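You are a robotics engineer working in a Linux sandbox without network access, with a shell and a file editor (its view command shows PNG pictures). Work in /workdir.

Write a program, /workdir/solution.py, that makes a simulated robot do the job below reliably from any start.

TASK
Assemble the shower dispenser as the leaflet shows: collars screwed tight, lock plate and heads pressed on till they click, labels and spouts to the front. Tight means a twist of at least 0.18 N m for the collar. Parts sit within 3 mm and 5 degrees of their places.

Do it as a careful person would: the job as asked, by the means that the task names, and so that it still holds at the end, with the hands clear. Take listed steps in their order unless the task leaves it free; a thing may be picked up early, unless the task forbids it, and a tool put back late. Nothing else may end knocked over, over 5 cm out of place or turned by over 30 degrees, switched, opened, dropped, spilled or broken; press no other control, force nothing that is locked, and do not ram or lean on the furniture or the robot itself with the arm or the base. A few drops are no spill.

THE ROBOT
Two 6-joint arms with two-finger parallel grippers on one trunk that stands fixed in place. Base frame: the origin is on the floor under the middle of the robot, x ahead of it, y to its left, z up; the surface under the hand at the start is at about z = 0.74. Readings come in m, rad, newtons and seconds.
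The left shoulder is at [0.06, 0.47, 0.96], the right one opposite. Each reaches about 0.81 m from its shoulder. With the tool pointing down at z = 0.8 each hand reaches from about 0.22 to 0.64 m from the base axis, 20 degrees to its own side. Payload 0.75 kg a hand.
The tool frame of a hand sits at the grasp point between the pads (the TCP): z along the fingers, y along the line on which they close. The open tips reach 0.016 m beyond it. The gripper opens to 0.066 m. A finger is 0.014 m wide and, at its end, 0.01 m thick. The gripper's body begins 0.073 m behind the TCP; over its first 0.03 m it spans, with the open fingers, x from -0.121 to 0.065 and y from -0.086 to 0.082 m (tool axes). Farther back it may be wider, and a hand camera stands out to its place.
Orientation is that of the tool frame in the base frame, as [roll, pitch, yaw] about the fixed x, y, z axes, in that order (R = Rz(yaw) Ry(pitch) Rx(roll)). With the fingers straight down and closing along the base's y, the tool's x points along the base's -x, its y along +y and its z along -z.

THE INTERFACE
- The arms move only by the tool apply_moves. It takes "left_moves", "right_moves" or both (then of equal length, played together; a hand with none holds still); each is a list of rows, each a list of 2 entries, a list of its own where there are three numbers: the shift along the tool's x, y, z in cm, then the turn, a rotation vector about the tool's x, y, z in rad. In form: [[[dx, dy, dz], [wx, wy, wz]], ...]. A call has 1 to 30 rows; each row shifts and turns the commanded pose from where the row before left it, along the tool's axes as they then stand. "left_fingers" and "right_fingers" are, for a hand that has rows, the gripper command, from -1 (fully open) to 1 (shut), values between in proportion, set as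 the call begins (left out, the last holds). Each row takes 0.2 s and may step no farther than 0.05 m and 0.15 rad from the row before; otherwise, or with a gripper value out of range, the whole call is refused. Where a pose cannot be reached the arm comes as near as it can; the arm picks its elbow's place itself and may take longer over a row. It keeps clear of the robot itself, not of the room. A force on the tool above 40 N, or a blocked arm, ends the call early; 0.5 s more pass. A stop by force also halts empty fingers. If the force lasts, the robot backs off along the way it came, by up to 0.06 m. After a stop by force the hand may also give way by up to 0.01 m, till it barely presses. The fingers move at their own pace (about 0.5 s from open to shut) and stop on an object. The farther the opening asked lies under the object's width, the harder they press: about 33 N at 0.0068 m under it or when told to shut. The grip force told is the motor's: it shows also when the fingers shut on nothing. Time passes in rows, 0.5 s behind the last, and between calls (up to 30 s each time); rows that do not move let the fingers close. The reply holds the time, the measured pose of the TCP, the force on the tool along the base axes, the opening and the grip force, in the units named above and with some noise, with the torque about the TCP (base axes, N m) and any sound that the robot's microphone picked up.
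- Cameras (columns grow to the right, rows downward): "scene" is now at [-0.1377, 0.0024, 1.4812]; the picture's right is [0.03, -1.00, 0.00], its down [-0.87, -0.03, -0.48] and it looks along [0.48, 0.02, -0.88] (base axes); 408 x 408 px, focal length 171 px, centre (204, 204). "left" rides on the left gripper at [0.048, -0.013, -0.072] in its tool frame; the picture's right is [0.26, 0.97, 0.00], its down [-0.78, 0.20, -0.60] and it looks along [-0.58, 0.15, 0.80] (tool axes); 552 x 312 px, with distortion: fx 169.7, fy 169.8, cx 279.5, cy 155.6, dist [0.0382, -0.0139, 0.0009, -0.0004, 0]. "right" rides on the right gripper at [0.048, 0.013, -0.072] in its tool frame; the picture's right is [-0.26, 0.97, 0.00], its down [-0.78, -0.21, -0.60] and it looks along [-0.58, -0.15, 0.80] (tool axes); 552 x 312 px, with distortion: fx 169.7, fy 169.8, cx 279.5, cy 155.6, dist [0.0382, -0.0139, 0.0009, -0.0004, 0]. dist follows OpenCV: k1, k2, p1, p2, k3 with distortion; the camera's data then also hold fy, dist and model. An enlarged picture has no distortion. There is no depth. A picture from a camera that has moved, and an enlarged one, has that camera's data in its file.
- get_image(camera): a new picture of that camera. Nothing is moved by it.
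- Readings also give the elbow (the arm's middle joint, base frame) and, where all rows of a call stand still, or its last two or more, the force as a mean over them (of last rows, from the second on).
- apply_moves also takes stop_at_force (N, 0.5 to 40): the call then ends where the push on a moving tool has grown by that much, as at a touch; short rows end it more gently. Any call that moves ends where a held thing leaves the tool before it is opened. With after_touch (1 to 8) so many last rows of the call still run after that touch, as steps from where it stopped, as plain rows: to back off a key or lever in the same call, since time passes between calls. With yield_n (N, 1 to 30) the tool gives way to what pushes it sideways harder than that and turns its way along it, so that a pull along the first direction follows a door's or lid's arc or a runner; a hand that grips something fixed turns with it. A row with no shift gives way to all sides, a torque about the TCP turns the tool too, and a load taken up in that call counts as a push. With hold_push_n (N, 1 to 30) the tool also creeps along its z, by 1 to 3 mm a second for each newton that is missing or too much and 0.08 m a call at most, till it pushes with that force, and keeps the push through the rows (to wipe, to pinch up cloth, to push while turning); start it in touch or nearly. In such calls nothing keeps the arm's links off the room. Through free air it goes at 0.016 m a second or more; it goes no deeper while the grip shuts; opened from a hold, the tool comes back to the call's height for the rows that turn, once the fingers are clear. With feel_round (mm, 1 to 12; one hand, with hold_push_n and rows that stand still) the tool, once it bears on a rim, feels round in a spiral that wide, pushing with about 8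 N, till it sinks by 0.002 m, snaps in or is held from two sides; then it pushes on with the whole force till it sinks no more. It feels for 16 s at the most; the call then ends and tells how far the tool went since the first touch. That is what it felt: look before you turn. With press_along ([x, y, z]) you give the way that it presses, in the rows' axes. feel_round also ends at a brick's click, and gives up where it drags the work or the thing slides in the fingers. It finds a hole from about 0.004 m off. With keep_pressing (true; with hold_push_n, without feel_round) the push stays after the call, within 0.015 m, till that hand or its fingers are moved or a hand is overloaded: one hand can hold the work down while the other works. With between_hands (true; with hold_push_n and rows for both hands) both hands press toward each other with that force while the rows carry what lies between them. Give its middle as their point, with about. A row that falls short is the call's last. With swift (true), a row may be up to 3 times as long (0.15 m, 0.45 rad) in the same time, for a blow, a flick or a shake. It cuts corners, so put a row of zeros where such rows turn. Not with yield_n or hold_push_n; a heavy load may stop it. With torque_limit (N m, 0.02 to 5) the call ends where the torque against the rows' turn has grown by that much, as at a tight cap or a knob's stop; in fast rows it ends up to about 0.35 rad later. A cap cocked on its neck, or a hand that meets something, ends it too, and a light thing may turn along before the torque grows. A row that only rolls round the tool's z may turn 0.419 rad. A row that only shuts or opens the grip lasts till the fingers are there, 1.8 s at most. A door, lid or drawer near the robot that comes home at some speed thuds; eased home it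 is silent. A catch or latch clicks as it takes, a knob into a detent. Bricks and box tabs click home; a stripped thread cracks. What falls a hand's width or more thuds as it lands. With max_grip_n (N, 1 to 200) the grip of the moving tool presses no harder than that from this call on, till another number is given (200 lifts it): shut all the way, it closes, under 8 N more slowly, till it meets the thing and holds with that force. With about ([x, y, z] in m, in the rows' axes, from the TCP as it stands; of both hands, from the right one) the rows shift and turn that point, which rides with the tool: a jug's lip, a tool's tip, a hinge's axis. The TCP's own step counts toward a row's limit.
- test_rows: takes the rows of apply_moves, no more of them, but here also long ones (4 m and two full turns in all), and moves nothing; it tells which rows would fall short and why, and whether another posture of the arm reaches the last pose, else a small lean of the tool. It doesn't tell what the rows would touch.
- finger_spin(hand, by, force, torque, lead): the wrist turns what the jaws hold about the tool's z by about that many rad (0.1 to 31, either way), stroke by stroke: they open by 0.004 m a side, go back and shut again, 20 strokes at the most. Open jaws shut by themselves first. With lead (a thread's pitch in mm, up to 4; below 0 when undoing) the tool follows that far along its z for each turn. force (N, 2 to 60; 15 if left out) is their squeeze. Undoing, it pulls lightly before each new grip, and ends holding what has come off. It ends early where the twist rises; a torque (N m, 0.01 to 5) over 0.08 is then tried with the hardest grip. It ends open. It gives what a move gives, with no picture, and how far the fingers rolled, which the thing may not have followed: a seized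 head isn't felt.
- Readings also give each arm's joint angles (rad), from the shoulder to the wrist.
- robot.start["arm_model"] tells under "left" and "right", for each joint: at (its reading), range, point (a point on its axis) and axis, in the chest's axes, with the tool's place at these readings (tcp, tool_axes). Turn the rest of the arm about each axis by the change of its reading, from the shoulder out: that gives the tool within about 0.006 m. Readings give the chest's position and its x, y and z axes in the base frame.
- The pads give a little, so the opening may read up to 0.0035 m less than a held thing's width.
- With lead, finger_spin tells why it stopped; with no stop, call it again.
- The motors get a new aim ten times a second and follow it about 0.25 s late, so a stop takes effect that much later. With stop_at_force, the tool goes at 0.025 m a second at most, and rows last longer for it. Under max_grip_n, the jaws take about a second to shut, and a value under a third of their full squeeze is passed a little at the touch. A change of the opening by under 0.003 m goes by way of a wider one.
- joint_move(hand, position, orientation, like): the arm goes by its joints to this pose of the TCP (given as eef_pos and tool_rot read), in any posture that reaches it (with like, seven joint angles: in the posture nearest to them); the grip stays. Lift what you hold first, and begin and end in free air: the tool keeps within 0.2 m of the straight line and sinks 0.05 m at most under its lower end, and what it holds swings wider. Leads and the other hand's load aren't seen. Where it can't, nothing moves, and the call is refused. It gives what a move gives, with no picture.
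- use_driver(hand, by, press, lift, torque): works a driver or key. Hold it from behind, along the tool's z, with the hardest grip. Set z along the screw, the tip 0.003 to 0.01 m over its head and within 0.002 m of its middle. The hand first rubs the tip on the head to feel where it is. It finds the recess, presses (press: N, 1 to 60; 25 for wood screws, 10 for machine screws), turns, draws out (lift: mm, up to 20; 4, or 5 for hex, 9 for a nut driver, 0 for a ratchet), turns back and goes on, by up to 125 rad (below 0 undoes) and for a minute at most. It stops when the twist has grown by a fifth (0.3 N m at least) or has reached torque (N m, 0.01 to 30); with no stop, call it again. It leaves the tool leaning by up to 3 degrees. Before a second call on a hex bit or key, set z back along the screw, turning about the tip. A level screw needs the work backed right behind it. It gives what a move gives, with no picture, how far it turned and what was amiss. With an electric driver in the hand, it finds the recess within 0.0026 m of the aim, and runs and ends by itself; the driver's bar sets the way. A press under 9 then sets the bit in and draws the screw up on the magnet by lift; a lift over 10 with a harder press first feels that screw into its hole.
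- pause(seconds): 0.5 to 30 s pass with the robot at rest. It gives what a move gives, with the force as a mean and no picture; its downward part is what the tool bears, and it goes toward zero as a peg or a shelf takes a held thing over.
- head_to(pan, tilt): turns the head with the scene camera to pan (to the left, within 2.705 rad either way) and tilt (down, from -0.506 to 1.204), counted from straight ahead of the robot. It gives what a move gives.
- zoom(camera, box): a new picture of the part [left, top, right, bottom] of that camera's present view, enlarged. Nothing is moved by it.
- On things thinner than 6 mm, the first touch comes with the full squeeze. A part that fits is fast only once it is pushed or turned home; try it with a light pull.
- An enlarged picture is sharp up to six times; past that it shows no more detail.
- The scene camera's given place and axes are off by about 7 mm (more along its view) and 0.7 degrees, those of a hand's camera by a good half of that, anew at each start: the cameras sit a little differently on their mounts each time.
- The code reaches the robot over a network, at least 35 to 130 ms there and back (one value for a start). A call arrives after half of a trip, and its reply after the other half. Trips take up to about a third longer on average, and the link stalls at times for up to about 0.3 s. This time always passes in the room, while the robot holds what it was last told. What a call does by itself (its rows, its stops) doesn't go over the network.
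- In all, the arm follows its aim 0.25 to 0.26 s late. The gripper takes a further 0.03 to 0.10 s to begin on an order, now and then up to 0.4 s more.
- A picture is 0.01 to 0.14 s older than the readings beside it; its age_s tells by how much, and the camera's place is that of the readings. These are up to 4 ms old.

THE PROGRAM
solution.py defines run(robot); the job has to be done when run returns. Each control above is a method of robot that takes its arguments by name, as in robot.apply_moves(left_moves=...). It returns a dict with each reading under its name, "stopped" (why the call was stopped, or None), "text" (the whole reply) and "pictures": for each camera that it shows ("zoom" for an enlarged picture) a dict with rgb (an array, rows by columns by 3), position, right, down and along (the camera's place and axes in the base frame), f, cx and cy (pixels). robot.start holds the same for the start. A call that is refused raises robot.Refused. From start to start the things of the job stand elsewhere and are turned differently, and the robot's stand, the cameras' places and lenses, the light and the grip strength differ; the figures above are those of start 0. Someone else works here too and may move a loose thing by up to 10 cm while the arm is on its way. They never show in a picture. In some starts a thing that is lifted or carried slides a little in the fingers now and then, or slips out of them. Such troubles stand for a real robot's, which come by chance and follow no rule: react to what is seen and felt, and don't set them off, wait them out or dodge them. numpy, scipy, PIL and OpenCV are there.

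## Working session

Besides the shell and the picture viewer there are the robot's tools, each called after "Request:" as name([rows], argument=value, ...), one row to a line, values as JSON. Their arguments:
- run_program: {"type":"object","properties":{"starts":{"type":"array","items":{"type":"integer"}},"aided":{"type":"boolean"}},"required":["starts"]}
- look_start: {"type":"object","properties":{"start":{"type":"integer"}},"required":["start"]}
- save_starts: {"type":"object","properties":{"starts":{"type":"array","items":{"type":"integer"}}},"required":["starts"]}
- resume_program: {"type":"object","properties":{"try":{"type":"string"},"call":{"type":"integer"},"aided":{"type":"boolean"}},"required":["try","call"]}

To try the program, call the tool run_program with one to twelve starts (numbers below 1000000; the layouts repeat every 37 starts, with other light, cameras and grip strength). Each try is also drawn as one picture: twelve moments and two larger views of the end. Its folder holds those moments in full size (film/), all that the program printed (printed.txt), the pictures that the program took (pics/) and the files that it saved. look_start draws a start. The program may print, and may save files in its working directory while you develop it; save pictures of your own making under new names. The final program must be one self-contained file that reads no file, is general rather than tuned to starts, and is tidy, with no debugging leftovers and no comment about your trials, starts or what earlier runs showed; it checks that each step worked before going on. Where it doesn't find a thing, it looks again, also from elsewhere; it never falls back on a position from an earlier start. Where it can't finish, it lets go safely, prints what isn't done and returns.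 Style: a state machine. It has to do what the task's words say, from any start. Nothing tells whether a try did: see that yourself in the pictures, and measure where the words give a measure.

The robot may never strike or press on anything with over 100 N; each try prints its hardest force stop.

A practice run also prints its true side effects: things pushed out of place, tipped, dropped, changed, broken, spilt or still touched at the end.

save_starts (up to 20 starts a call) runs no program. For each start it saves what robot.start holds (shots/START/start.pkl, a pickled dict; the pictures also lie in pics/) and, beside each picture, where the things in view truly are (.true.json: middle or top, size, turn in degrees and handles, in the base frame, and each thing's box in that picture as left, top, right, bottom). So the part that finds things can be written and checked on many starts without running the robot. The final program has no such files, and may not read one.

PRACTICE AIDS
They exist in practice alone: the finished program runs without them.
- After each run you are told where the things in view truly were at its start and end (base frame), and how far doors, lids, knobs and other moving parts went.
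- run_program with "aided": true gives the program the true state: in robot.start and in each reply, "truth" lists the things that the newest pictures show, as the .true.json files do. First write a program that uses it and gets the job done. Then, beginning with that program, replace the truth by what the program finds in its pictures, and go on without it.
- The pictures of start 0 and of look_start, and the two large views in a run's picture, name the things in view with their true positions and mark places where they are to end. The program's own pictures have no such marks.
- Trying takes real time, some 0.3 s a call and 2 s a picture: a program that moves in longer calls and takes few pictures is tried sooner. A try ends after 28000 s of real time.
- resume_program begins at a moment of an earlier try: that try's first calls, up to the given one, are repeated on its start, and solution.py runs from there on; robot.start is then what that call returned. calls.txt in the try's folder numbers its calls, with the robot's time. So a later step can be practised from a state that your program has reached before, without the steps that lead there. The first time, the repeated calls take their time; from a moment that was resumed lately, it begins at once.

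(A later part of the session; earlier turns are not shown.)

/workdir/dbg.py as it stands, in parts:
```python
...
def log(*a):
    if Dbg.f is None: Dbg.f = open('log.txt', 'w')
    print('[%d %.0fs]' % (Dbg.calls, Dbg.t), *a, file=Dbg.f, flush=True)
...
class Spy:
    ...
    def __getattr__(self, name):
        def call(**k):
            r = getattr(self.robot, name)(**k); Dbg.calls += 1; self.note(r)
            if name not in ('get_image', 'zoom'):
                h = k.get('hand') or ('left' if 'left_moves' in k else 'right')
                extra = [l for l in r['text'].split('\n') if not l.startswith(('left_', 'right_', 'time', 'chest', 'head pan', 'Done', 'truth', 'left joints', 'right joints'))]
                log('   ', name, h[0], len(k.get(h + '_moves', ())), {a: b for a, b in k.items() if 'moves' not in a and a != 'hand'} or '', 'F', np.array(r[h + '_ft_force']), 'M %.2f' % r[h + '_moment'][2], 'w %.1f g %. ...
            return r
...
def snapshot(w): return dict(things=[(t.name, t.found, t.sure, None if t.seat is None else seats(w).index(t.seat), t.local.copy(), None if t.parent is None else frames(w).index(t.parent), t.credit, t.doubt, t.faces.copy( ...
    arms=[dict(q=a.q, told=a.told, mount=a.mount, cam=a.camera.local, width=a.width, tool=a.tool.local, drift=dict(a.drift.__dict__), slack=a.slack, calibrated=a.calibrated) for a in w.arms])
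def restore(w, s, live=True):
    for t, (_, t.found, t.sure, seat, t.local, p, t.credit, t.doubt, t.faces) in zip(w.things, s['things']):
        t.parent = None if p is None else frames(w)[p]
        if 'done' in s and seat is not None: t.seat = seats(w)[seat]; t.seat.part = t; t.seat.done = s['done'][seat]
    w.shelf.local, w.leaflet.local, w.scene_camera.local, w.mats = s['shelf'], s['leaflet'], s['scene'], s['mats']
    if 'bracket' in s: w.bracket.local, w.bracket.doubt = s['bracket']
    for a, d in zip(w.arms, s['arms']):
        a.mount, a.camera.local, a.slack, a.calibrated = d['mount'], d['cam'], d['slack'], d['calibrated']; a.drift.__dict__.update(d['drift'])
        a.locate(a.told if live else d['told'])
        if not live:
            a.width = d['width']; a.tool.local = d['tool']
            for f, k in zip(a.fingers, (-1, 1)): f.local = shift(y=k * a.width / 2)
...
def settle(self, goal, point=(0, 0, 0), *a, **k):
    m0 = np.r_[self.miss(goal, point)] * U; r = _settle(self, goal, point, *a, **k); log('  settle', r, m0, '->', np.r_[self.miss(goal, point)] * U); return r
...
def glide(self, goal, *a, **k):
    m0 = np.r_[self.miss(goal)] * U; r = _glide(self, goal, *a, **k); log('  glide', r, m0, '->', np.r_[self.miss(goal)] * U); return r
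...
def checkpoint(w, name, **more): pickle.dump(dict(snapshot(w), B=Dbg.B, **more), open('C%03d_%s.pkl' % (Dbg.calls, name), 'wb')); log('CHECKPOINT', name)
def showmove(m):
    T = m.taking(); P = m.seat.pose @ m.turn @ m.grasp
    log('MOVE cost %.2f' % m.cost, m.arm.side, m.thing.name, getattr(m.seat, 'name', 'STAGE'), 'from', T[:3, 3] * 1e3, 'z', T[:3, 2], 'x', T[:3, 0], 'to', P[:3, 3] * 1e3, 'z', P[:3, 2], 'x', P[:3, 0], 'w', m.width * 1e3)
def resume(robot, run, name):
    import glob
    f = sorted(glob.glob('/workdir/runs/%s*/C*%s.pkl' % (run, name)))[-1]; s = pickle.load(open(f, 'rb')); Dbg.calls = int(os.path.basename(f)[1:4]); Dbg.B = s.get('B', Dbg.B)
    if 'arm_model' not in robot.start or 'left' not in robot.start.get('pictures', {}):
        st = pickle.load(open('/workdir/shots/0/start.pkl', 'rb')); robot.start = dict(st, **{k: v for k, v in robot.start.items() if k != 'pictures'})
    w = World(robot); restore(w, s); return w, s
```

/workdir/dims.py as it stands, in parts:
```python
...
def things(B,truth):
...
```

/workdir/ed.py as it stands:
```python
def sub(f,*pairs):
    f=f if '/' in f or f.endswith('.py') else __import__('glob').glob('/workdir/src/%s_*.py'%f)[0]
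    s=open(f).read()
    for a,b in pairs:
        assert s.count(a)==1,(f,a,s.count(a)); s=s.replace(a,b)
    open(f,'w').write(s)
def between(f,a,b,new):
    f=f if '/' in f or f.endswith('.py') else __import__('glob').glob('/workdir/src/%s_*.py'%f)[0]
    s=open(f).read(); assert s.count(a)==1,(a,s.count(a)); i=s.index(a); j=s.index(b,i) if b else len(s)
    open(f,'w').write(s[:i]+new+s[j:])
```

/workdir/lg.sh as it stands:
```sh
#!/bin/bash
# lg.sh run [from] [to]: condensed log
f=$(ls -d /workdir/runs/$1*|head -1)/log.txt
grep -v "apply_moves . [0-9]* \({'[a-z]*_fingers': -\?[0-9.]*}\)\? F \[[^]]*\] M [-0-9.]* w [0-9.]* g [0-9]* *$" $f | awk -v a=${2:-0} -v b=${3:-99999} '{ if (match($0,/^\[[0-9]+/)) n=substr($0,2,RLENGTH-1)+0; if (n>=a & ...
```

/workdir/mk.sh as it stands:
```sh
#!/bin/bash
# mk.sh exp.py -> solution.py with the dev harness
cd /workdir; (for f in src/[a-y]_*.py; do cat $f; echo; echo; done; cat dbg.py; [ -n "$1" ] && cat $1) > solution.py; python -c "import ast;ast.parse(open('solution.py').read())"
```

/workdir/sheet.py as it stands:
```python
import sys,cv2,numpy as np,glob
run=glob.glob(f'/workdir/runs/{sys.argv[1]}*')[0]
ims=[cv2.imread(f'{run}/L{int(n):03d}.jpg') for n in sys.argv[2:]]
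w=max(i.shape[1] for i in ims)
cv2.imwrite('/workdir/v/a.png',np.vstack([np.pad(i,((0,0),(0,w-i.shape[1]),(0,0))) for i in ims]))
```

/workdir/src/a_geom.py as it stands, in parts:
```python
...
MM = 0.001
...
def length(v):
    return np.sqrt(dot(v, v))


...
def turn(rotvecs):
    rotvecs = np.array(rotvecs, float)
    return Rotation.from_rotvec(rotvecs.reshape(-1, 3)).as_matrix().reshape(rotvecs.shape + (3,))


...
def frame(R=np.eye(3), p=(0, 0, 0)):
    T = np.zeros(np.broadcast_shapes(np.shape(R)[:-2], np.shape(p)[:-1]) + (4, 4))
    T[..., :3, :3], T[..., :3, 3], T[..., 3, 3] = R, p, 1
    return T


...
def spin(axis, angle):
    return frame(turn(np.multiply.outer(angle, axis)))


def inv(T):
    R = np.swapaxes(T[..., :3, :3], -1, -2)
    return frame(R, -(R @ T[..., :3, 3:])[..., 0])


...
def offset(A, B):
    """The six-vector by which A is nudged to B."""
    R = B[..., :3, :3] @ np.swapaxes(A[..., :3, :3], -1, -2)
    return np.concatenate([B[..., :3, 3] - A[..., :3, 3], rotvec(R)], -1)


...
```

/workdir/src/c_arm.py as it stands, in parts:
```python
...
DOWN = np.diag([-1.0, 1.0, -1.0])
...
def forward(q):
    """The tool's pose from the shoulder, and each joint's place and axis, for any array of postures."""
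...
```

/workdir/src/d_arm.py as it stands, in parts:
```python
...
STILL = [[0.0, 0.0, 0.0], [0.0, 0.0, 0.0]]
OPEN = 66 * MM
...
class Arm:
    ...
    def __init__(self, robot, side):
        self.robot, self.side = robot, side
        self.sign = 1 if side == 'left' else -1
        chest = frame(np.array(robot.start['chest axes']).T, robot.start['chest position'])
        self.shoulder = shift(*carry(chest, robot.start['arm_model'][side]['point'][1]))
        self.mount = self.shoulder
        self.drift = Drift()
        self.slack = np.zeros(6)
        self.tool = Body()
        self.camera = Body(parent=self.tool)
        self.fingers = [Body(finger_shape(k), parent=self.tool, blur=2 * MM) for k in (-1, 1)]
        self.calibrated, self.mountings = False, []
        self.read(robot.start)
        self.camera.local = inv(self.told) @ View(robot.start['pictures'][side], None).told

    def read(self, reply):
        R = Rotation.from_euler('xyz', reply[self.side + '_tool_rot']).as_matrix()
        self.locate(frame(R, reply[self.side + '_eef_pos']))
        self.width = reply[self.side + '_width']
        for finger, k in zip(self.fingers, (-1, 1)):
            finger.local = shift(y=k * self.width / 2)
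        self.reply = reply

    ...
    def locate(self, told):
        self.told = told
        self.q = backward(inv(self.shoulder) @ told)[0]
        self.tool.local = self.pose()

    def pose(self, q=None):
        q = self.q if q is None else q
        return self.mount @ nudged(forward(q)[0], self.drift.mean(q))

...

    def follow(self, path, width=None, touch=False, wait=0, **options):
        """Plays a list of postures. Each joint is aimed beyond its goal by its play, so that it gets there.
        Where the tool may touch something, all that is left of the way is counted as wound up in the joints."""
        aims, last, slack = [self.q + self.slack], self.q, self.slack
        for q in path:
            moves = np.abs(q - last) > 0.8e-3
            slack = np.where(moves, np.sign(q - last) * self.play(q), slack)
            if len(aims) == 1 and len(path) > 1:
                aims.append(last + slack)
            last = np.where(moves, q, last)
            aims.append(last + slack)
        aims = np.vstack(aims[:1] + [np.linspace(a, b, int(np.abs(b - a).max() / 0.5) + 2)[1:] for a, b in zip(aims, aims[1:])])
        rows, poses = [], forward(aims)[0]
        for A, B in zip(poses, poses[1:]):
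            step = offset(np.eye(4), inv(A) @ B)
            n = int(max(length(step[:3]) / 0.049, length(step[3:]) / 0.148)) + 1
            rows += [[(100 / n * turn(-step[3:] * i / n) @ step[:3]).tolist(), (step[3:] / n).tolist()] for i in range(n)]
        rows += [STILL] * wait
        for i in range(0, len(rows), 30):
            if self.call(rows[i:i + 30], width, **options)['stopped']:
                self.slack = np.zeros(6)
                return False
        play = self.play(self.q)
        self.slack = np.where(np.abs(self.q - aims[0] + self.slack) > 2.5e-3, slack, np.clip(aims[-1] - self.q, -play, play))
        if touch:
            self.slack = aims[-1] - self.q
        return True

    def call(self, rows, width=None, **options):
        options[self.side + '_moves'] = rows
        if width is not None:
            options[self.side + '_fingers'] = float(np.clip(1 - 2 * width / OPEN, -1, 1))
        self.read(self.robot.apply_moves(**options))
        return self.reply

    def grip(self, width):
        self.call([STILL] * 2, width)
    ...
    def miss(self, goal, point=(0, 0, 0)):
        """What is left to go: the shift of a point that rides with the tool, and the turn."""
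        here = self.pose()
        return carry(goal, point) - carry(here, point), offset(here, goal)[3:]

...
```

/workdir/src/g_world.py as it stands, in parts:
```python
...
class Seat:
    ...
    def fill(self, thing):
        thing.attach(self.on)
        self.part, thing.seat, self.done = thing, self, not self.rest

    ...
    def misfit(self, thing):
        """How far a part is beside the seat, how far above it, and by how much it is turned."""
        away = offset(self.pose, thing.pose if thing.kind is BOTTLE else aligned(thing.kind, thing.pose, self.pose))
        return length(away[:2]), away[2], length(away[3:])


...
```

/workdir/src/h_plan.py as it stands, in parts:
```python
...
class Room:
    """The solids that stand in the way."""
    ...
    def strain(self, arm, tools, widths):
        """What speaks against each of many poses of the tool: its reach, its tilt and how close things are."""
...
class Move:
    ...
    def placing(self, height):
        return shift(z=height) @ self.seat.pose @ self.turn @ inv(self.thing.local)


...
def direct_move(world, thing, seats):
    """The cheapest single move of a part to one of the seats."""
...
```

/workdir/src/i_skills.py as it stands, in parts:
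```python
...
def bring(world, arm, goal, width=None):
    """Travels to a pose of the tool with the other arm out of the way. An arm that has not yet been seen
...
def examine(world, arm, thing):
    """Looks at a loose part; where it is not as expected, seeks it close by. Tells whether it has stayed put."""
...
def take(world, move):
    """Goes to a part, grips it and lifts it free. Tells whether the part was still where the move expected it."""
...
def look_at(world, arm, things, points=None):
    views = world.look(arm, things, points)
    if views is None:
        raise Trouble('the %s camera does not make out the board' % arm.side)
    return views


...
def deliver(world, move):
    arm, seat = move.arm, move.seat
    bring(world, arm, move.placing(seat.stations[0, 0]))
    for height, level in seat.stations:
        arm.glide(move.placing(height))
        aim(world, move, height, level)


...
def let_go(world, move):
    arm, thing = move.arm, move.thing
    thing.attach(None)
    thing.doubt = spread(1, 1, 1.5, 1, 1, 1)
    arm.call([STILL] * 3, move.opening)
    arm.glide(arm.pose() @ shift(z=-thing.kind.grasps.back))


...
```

```bash
cd /workdir && python - <<'EOF'
from ed import *
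between('d','    def follow(','    def call(','''    def follow(self, path, width=None, touch=False, wait=0, **options):
        """Plays a list of postures. Each joint is aimed beyond its goal by its play, so that it gets there.
        Where the tool may touch something, all that is left of the way is counted as wound up in the joints."""
        aims, start, last, slack = [self.aim], self.q, self.q, self.aim - self.q
        for q in path:
            moves = np.abs(q - last) > 0.8e-3
            slack = np.where(moves, np.sign(q - last) * self.play(q), slack)
            if len(aims) == 1 and len(path) > 1:
                aims.append(last + slack)
            last = np.where(moves, q, last)
            aims.append(last + slack)
        rows = self.rows(aims) + [STILL] * wait
        for i in range(0, len(rows), 30):
            if self.call(rows[i:i + 30], width, **options)['stopped']:
                return False
        self.aim = aims[-1]
        if not touch:
            play = self.play(self.q)
            self.aim = self.q + np.where(np.abs(self.q - start) > 2.5e-3, slack, np.clip(self.aim - self.q, -play, play))
        return True

    @staticmethod
    def rows(aims):
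        aims = np.vstack(aims[:1] + [np.linspace(a, b, int(np.abs(b - a).max() / 0.5) + 2)[1:] for a, b in zip(aims, aims[1:])])
        rows, poses = [], forward(aims)[0]
        for A, B in zip(poses, poses[1:]):
            step = offset(np.eye(4), inv(A) @ B)
            n = int(max(length(step[:3]) / 0.049, length(step[3:]) / 0.148)) + 1
            rows += [[(100 / n * turn(-step[3:] * i / n) @ step[:3]).tolist(), (step[3:] / n).tolist()] for i in range(n)]
        return rows

''')
sub('d',("        self.slack = np.zeros(6)\n        self.tool","        self.tool"),
("""        self.read(robot.start)
""","""        self.read(robot.start)
        self.aim = self.q
"""),
("""        self.read(self.robot.apply_moves(**options))
""","""        self.read(self.robot.apply_moves(**options))
        if self.reply['stopped']:
            self.aim = self.q
"""))
sub('dbg.py',("slack=a.slack,","slack=a.aim - a.q,"),("a.mount, a.camera.local, a.slack, a.calibrated = d['mount'], d['cam'], d['slack'], d['calibrated']","a.mount, a.camera.local, a.calibrated = d['mount'], d['cam'], d['calibrated']"),
("a.locate(a.told if live else d['told'])","a.locate(a.told if live else d['told']); a.aim = a.q + d['slack']"))
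EOF
cat > exp.py <<'EOF'
def run(robot):
    robot = Spy(robot); t0 = time.time()
    try:
        w, s = resume(robot, '023', 'plate'); a = w.arms[1]; p = w.things[3]
        T = lambda h: frame(p=p.pose[:3, 3] + (21 * MM + h) * Z) @ spin(Z, yaw) @ frame(DOWN)
        yaw = min((0, np.pi), key=lambda y: Room([]).strain(a, (frame(p=p.pose[:3, 3] + 21 * MM * Z) @ spin(Z, y) @ frame(DOWN))[None], OPEN)[0])
        bring(w, a, T(50 * MM), 52 * MM); look_at(w, a, [p]); a.settle(T(50 * MM)); a.glide(T(5 * MM)); look_at(w, a, [p]); a.settle(T(5 * MM))
        G = T(0)
        for i in range(16):
            r = a.call([[[0, 0, 0.3], [0, 0, 0]]] + [STILL] * 2)
            log('push', i, np.r_[a.miss(G)] * U, np.array(r['right_ft_force']), [k for k in r if 'sound' in k])
            if 'click' in r['text'] or r['stopped']: log(r['text']); log(list(r)); break
        look_at(w, a, [p]); a.glide(T(50 * MM)); look_at(w, a, [p]); log('MISFIT', np.array(p.seat.misfit(p)) * [1e3, 1e3, 57])
        checkpoint(w, 'pressed')
        m = min((direct_move(w, t, [s for s in w.steps[4] if not s.part]) for t in w.things[10:] if not t.seat), key=lambda m: m.cost); showmove(m)
        assert take(w, m); deliver(w, m); checkpoint(w, 'over'); a = m.arm
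        for i in range(14):
            r = a.call([[[0, 0, 0.3], [0, 0, 0]]] + [STILL] * 2)
            log('push', i, np.r_[a.miss(m.placing(0))] * U, np.array(r[a.side + '_ft_force']))
            if 'click' in r['text'] or r['stopped']: log(r['text']); break
        look_at(w, a, [m.thing]); let_go(w, m); examine(w, m.arm, m.thing); log('MISFIT', np.array(m.seat.misfit(m.thing)) * [1e3, 1e3, 57]); m.seat.fill(m.thing)
        checkpoint(w, 'head')
    except Exception:
        log(traceback.format_exc()); print(traceback.format_exc())
EOF
./mk.sh exp.py; python sheet.py 023 17 43 46
```

```text
(no output)
```

View /workdir/v/a.png

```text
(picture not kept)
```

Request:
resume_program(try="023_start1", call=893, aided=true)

```text
start 1: the program ran to its end; ended at 1397 s after 8 calls; force stops 1, the hardest at 40 N; side effects: none; picture: runs/024_start1/film.png
truly, at the start (base frame, m): shampoo bottle middle [0.329, 0.112, 0.803], turned 126.0 degrees; pump middle [0.515, 0.24, 0.816], turned -90.0 degrees; conditioner bottle middle [0.44, 0.076, 0.803], turned 80.0 degrees; pump middle [0.515, 0.18, 0.816], turned -90.0 degrees; body wash bottle middle [0.267, 0.232, 0.803], turned 12.0 degrees; pump middle [0.515, 0.12, 0.816], turned -90.0 degrees; collar middle [0.34, -0.255, 0.758], turned -90.0 degrees; pump head middle [0.491, -0.275, 0.772], turned -90.0 degrees; collar middle [0.327, -0.317, 0.758], turned 38.0 degrees; pump head middle [0.491, -0.335, 0.772], turned -90.0 degrees; collar middle [0.34, -0.375, 0.758], turned -90.0 degrees; pump head middle [0.491, -0.395, 0.772], turned -90.0 degrees; lock plate middle [0.51, -0.09, 0.766], turned -90.0 degrees; dispenser bracket middle [0.345, -0.06, 0.806], turned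 -90.0 degrees; dispenser parts board middle [0.415, -0.06, 0.792], turned -90.0 degrees
truly, at the end (base frame, m): shampoo bottle middle [0.399, 0.004, 0.811], turned -97.0 degrees; conditioner bottle middle [0.391, -0.059, 0.811], turned -98.0 degrees; pump middle [0.391, -0.06, 0.836], turned -55.0 degrees; body wash bottle middle [0.384, -0.123, 0.811], turned -97.0 degrees; pump middle [0.384, -0.124, 0.836], turned 105.0 degrees; collar middle [0.391, -0.059, 0.862], turned 101.0 degrees; pump head middle [0.491, -0.275, 0.772], turned -90.0 degrees; collar middle [0.327, -0.317, 0.758], turned 38.0 degrees; pump head middle [0.491, -0.335, 0.772], turned -90.0 degrees; collar middle [0.34, -0.375, 0.758], turned -90.0 degrees; pump head middle [0.491, -0.395, 0.772], turned -90.0 degrees; lock plate middle [0.572, -0.102, 0.757], turned -122.0 degrees; dispenser bracket middle [0.392, -0.06, 0.806], turned -97.0 degrees; dispenser parts board middle [0.415, -0.06, 0.792], turned -90.0 degrees; leaflet middle [0.764, -0.004, 0.873], turned -106.0 degrees; yellow cloth middle [0.419, 0.465, 0.746]
Traceback (most recent call last):
  File "solution.py", line 1960, in run
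    bring(w, a, T(50 * MM), 52 * MM); look_at(w, a, [p]); a.settle(T(50 * MM)); a.glide(T(5 * MM)); look_at(w, a, [p]); a.settle(T(5 * MM))
                                                                                                    ~~~~~~~^^^^^^^^^^^
  File "solution.py", line 1703, in look_at
    raise Trouble('the %s camera does not make out the board' % arm.side)
<run_path>.Trouble: the right camera does not make out the board
```

```bash
cd /workdir; ./lg.sh 024 | cut -c1-240 | head -120
```

```text
[894 1392s] apply_moves r 30 {'right_fingers': -0.5757575757575759} F [-8.5 -11.8 -2.5] M -0.01 w 51.6 g 0 stops so far: 1, the hardest at 40 N
[895 1393s] apply_moves r 5 {'right_fingers': -0.5757575757575759} F [1.5 1.7 4.9] M -0.06 w 51.6 g 0 stops so far: 1, the hardest at 40 N
[897 1393s] LOOK 1 right tool [3.2 -0.9 173.3] moved [-1.6 -0.6 -0.8 -0. -0.4 0. ] board 0.43 409 br [3.8 0.6 -0.3]
[897 1393s] plate cr 0.09 c[4. 0.7 106.7] yaw 0.1 lean 0.8 TRUE c[227. -42. 7.] yaw -32.0 tilt 9 err [-223. 42.7 99.7] 
[898 1395s] apply_moves r 1 F [-8.6 -12.7 -2.1] M -0.01 w 51.6 g 0 stops so far: 1, the hardest at 40 N
[898 1395s] settle True [0.7 1.6 1.9 -0.1 0.3 0.1] -> [0.5 0.6 1.2 0.3 0.1 0.1]
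[899 1397s] apply_moves r 7 F [0.9 1.6 4.7] M 0.03 w 51.6 g 0 stops so far: 1, the hardest at 40 N
[899 1397s] glide True [0.5 0.6 -43.8 0.3 0.1 0.1] -> [0.6 -0.4 -0.4 -0.2 0.1 -0.3]
[901 1397s] LOOK 2 right FAILED tool [3.3 1.3 130.5] moved [0. 0.2 -0.1 0. 0. 0. ] board 0.34 420 br [3.8 0.6 -0.3]
[901 1397s] plate cr 0.09 c[4. 0.7 106.7] yaw 0.1 lean 0.8 TRUE c[227. -42. 7.] yaw -32.0 tilt 9 err [-223. 42.7 99.7] 
[901 1397s] Traceback (most recent call last):
 File "solution.py", line 1960, in run
 bring(w, a, T(50 * MM), 52 * MM); look_at(w, a, [p]); a.settle(T(50 * MM)); a.glide(T(5 * MM)); look_at(w, a, [p]); a.settle(T(5 * MM))
 ~~~~~~~^^^^^^^^^^^
 File "solution.py", line 1703, in look_at
 raise Trouble('the %s camera does not make out the board' % arm.side)
<run_path>.Trouble: the right camera does not make out the board
```

```bash
cd /workdir && ls runs/008_start0 runs/009_start1 runs/010_start1 runs/011_start1 | head -60; sed -n 1,60p runs/010_start1/solution.py | grep -n "pickle\|def " ; tail -40 runs/008_start0/solution.py
```

```text
runs/008_start0:
calls.txt
film
film.png
log.pkl
pics
printed.txt
solution.py

runs/009_start1:
calls.txt
film
film.png
log.pkl
pics
printed.txt
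solution.py

runs/010_start1:
calls.txt
film
film.png
log.pkl
pics
printed.txt
solution.py

runs/011_start1:
calls.txt
film
film.png
log.pkl
pics
printed.txt
solution.py
13:def vec(*values):
17:def unit(v):
21:def turn(rotvec):
25:def rotvec(R):
29:def frame(R=np.eye(3), p=(0, 0, 0)):
35:def shift(x=0.0, y=0.0, z=0.0):
39:def spin(axis, angle):
43:def inv(T):
48:def carry(T, points):
55:def nudge(step):
60:def gap(A, B):
        q = np.array(q, float)
        for _ in range(30):
            T, J = self.jacobian(q)
            miss = np.r_[goal[:3, 3] - T[:3, 3], rotvec(goal[:3, :3] @ T[:3, :3].T)]
            if np.abs(miss).max() < 1e-6:
                return q
            step = J.T @ np.linalg.solve(J @ J.T + 1e-7 * np.eye(6), miss)
            q += step / max(1, np.abs(step).max() / 0.4)
        return None
import pickle,time
def tool(r,h): return frame(Rotation.from_euler('xyz',r[h+'_tool_rot']).as_matrix(),r[h+'_eef_pos'])
def rows(A,B,step=0.04,ang=0.12):
    rv=rotvec(A[:3,:3].T@B[:3,:3]); d=B[:3,3]-A[:3,3]
    n=int(max(1,np.ceil(np.linalg.norm(d)/step),np.ceil(np.linalg.norm(rv)/ang)))
    return [[list(map(float,(A[:3,:3]@turn(rv*i/n)).T@d/n*100)),list(map(float,rv/n))] for i in range(n)]
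def ori(p,yaw=0,tilt=0): return frame(turn(Z*yaw*DEG)@DOWN@turn(Y*tilt*DEG),p)
STILL=[[0,0,0],[0,0,0]]
def run(robot):
    r=robot.start; LOG=[]
    cmd={h:tool(r,h) for h in('left','right')}; st={}
    def go(h,T,extra=0,f=None):
        k={} if f is None else {h+'_fingers':f}
        st['r']=r=robot.apply_moves(**{h+'_moves':rows(cmd[h],T)+[STILL]*extra},**k); cmd[h]=T; print(h,np.round(gap(T,tool(r,h)),3),r[h+'_width'],r['stopped']); return r
    def pics(h,tag,boxes):
        ps=[robot.get_image(camera=h)['pictures'][h]]+[robot.zoom(camera=h,box=b)['pictures']['zoom'] for b in boxes]
        LOG.append((tag,h,st['r'],ps))
    go('left',ori([.35,.55,.92],0,-20)); go('right',ori([.3,-.5,1.05]))
    for h,T in(('right',ori([.53,-.22,.87],0,0)),('left',ori([.50,.45,.90],-40,0))):
        go(h,shift(z=.1)@T); go(h,T)
        for f in(-1,-.5,0,.5,1):
            go(h,T,4,f); pics(h,'own',[[160,80,400,216]])
        go(h,shift(z=.15)@T,4,-1)
    # side views of the left hand by the right camera and the scene camera
    go('right',ori([.3,-.3,1.05]))
    R=turn(X*75*DEG)@turn(Z*90*DEG)@DOWN
    go('right',frame(R,[.33,-.09,1.02]))
    for yaw in(0,-45,-90):
        go('left',ori([.33,.07,1.05],yaw),3,0); pics('right','cross',[[170,20,400,150]])
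        ps=[robot.zoom(camera='scene',box=[155,110,223,178])['pictures']['zoom']]; LOG.append(('scene','scene',st['r'],ps))
    pickle.dump(dict(log=LOG,start=robot.start),open('log.pkl','wb'))
```

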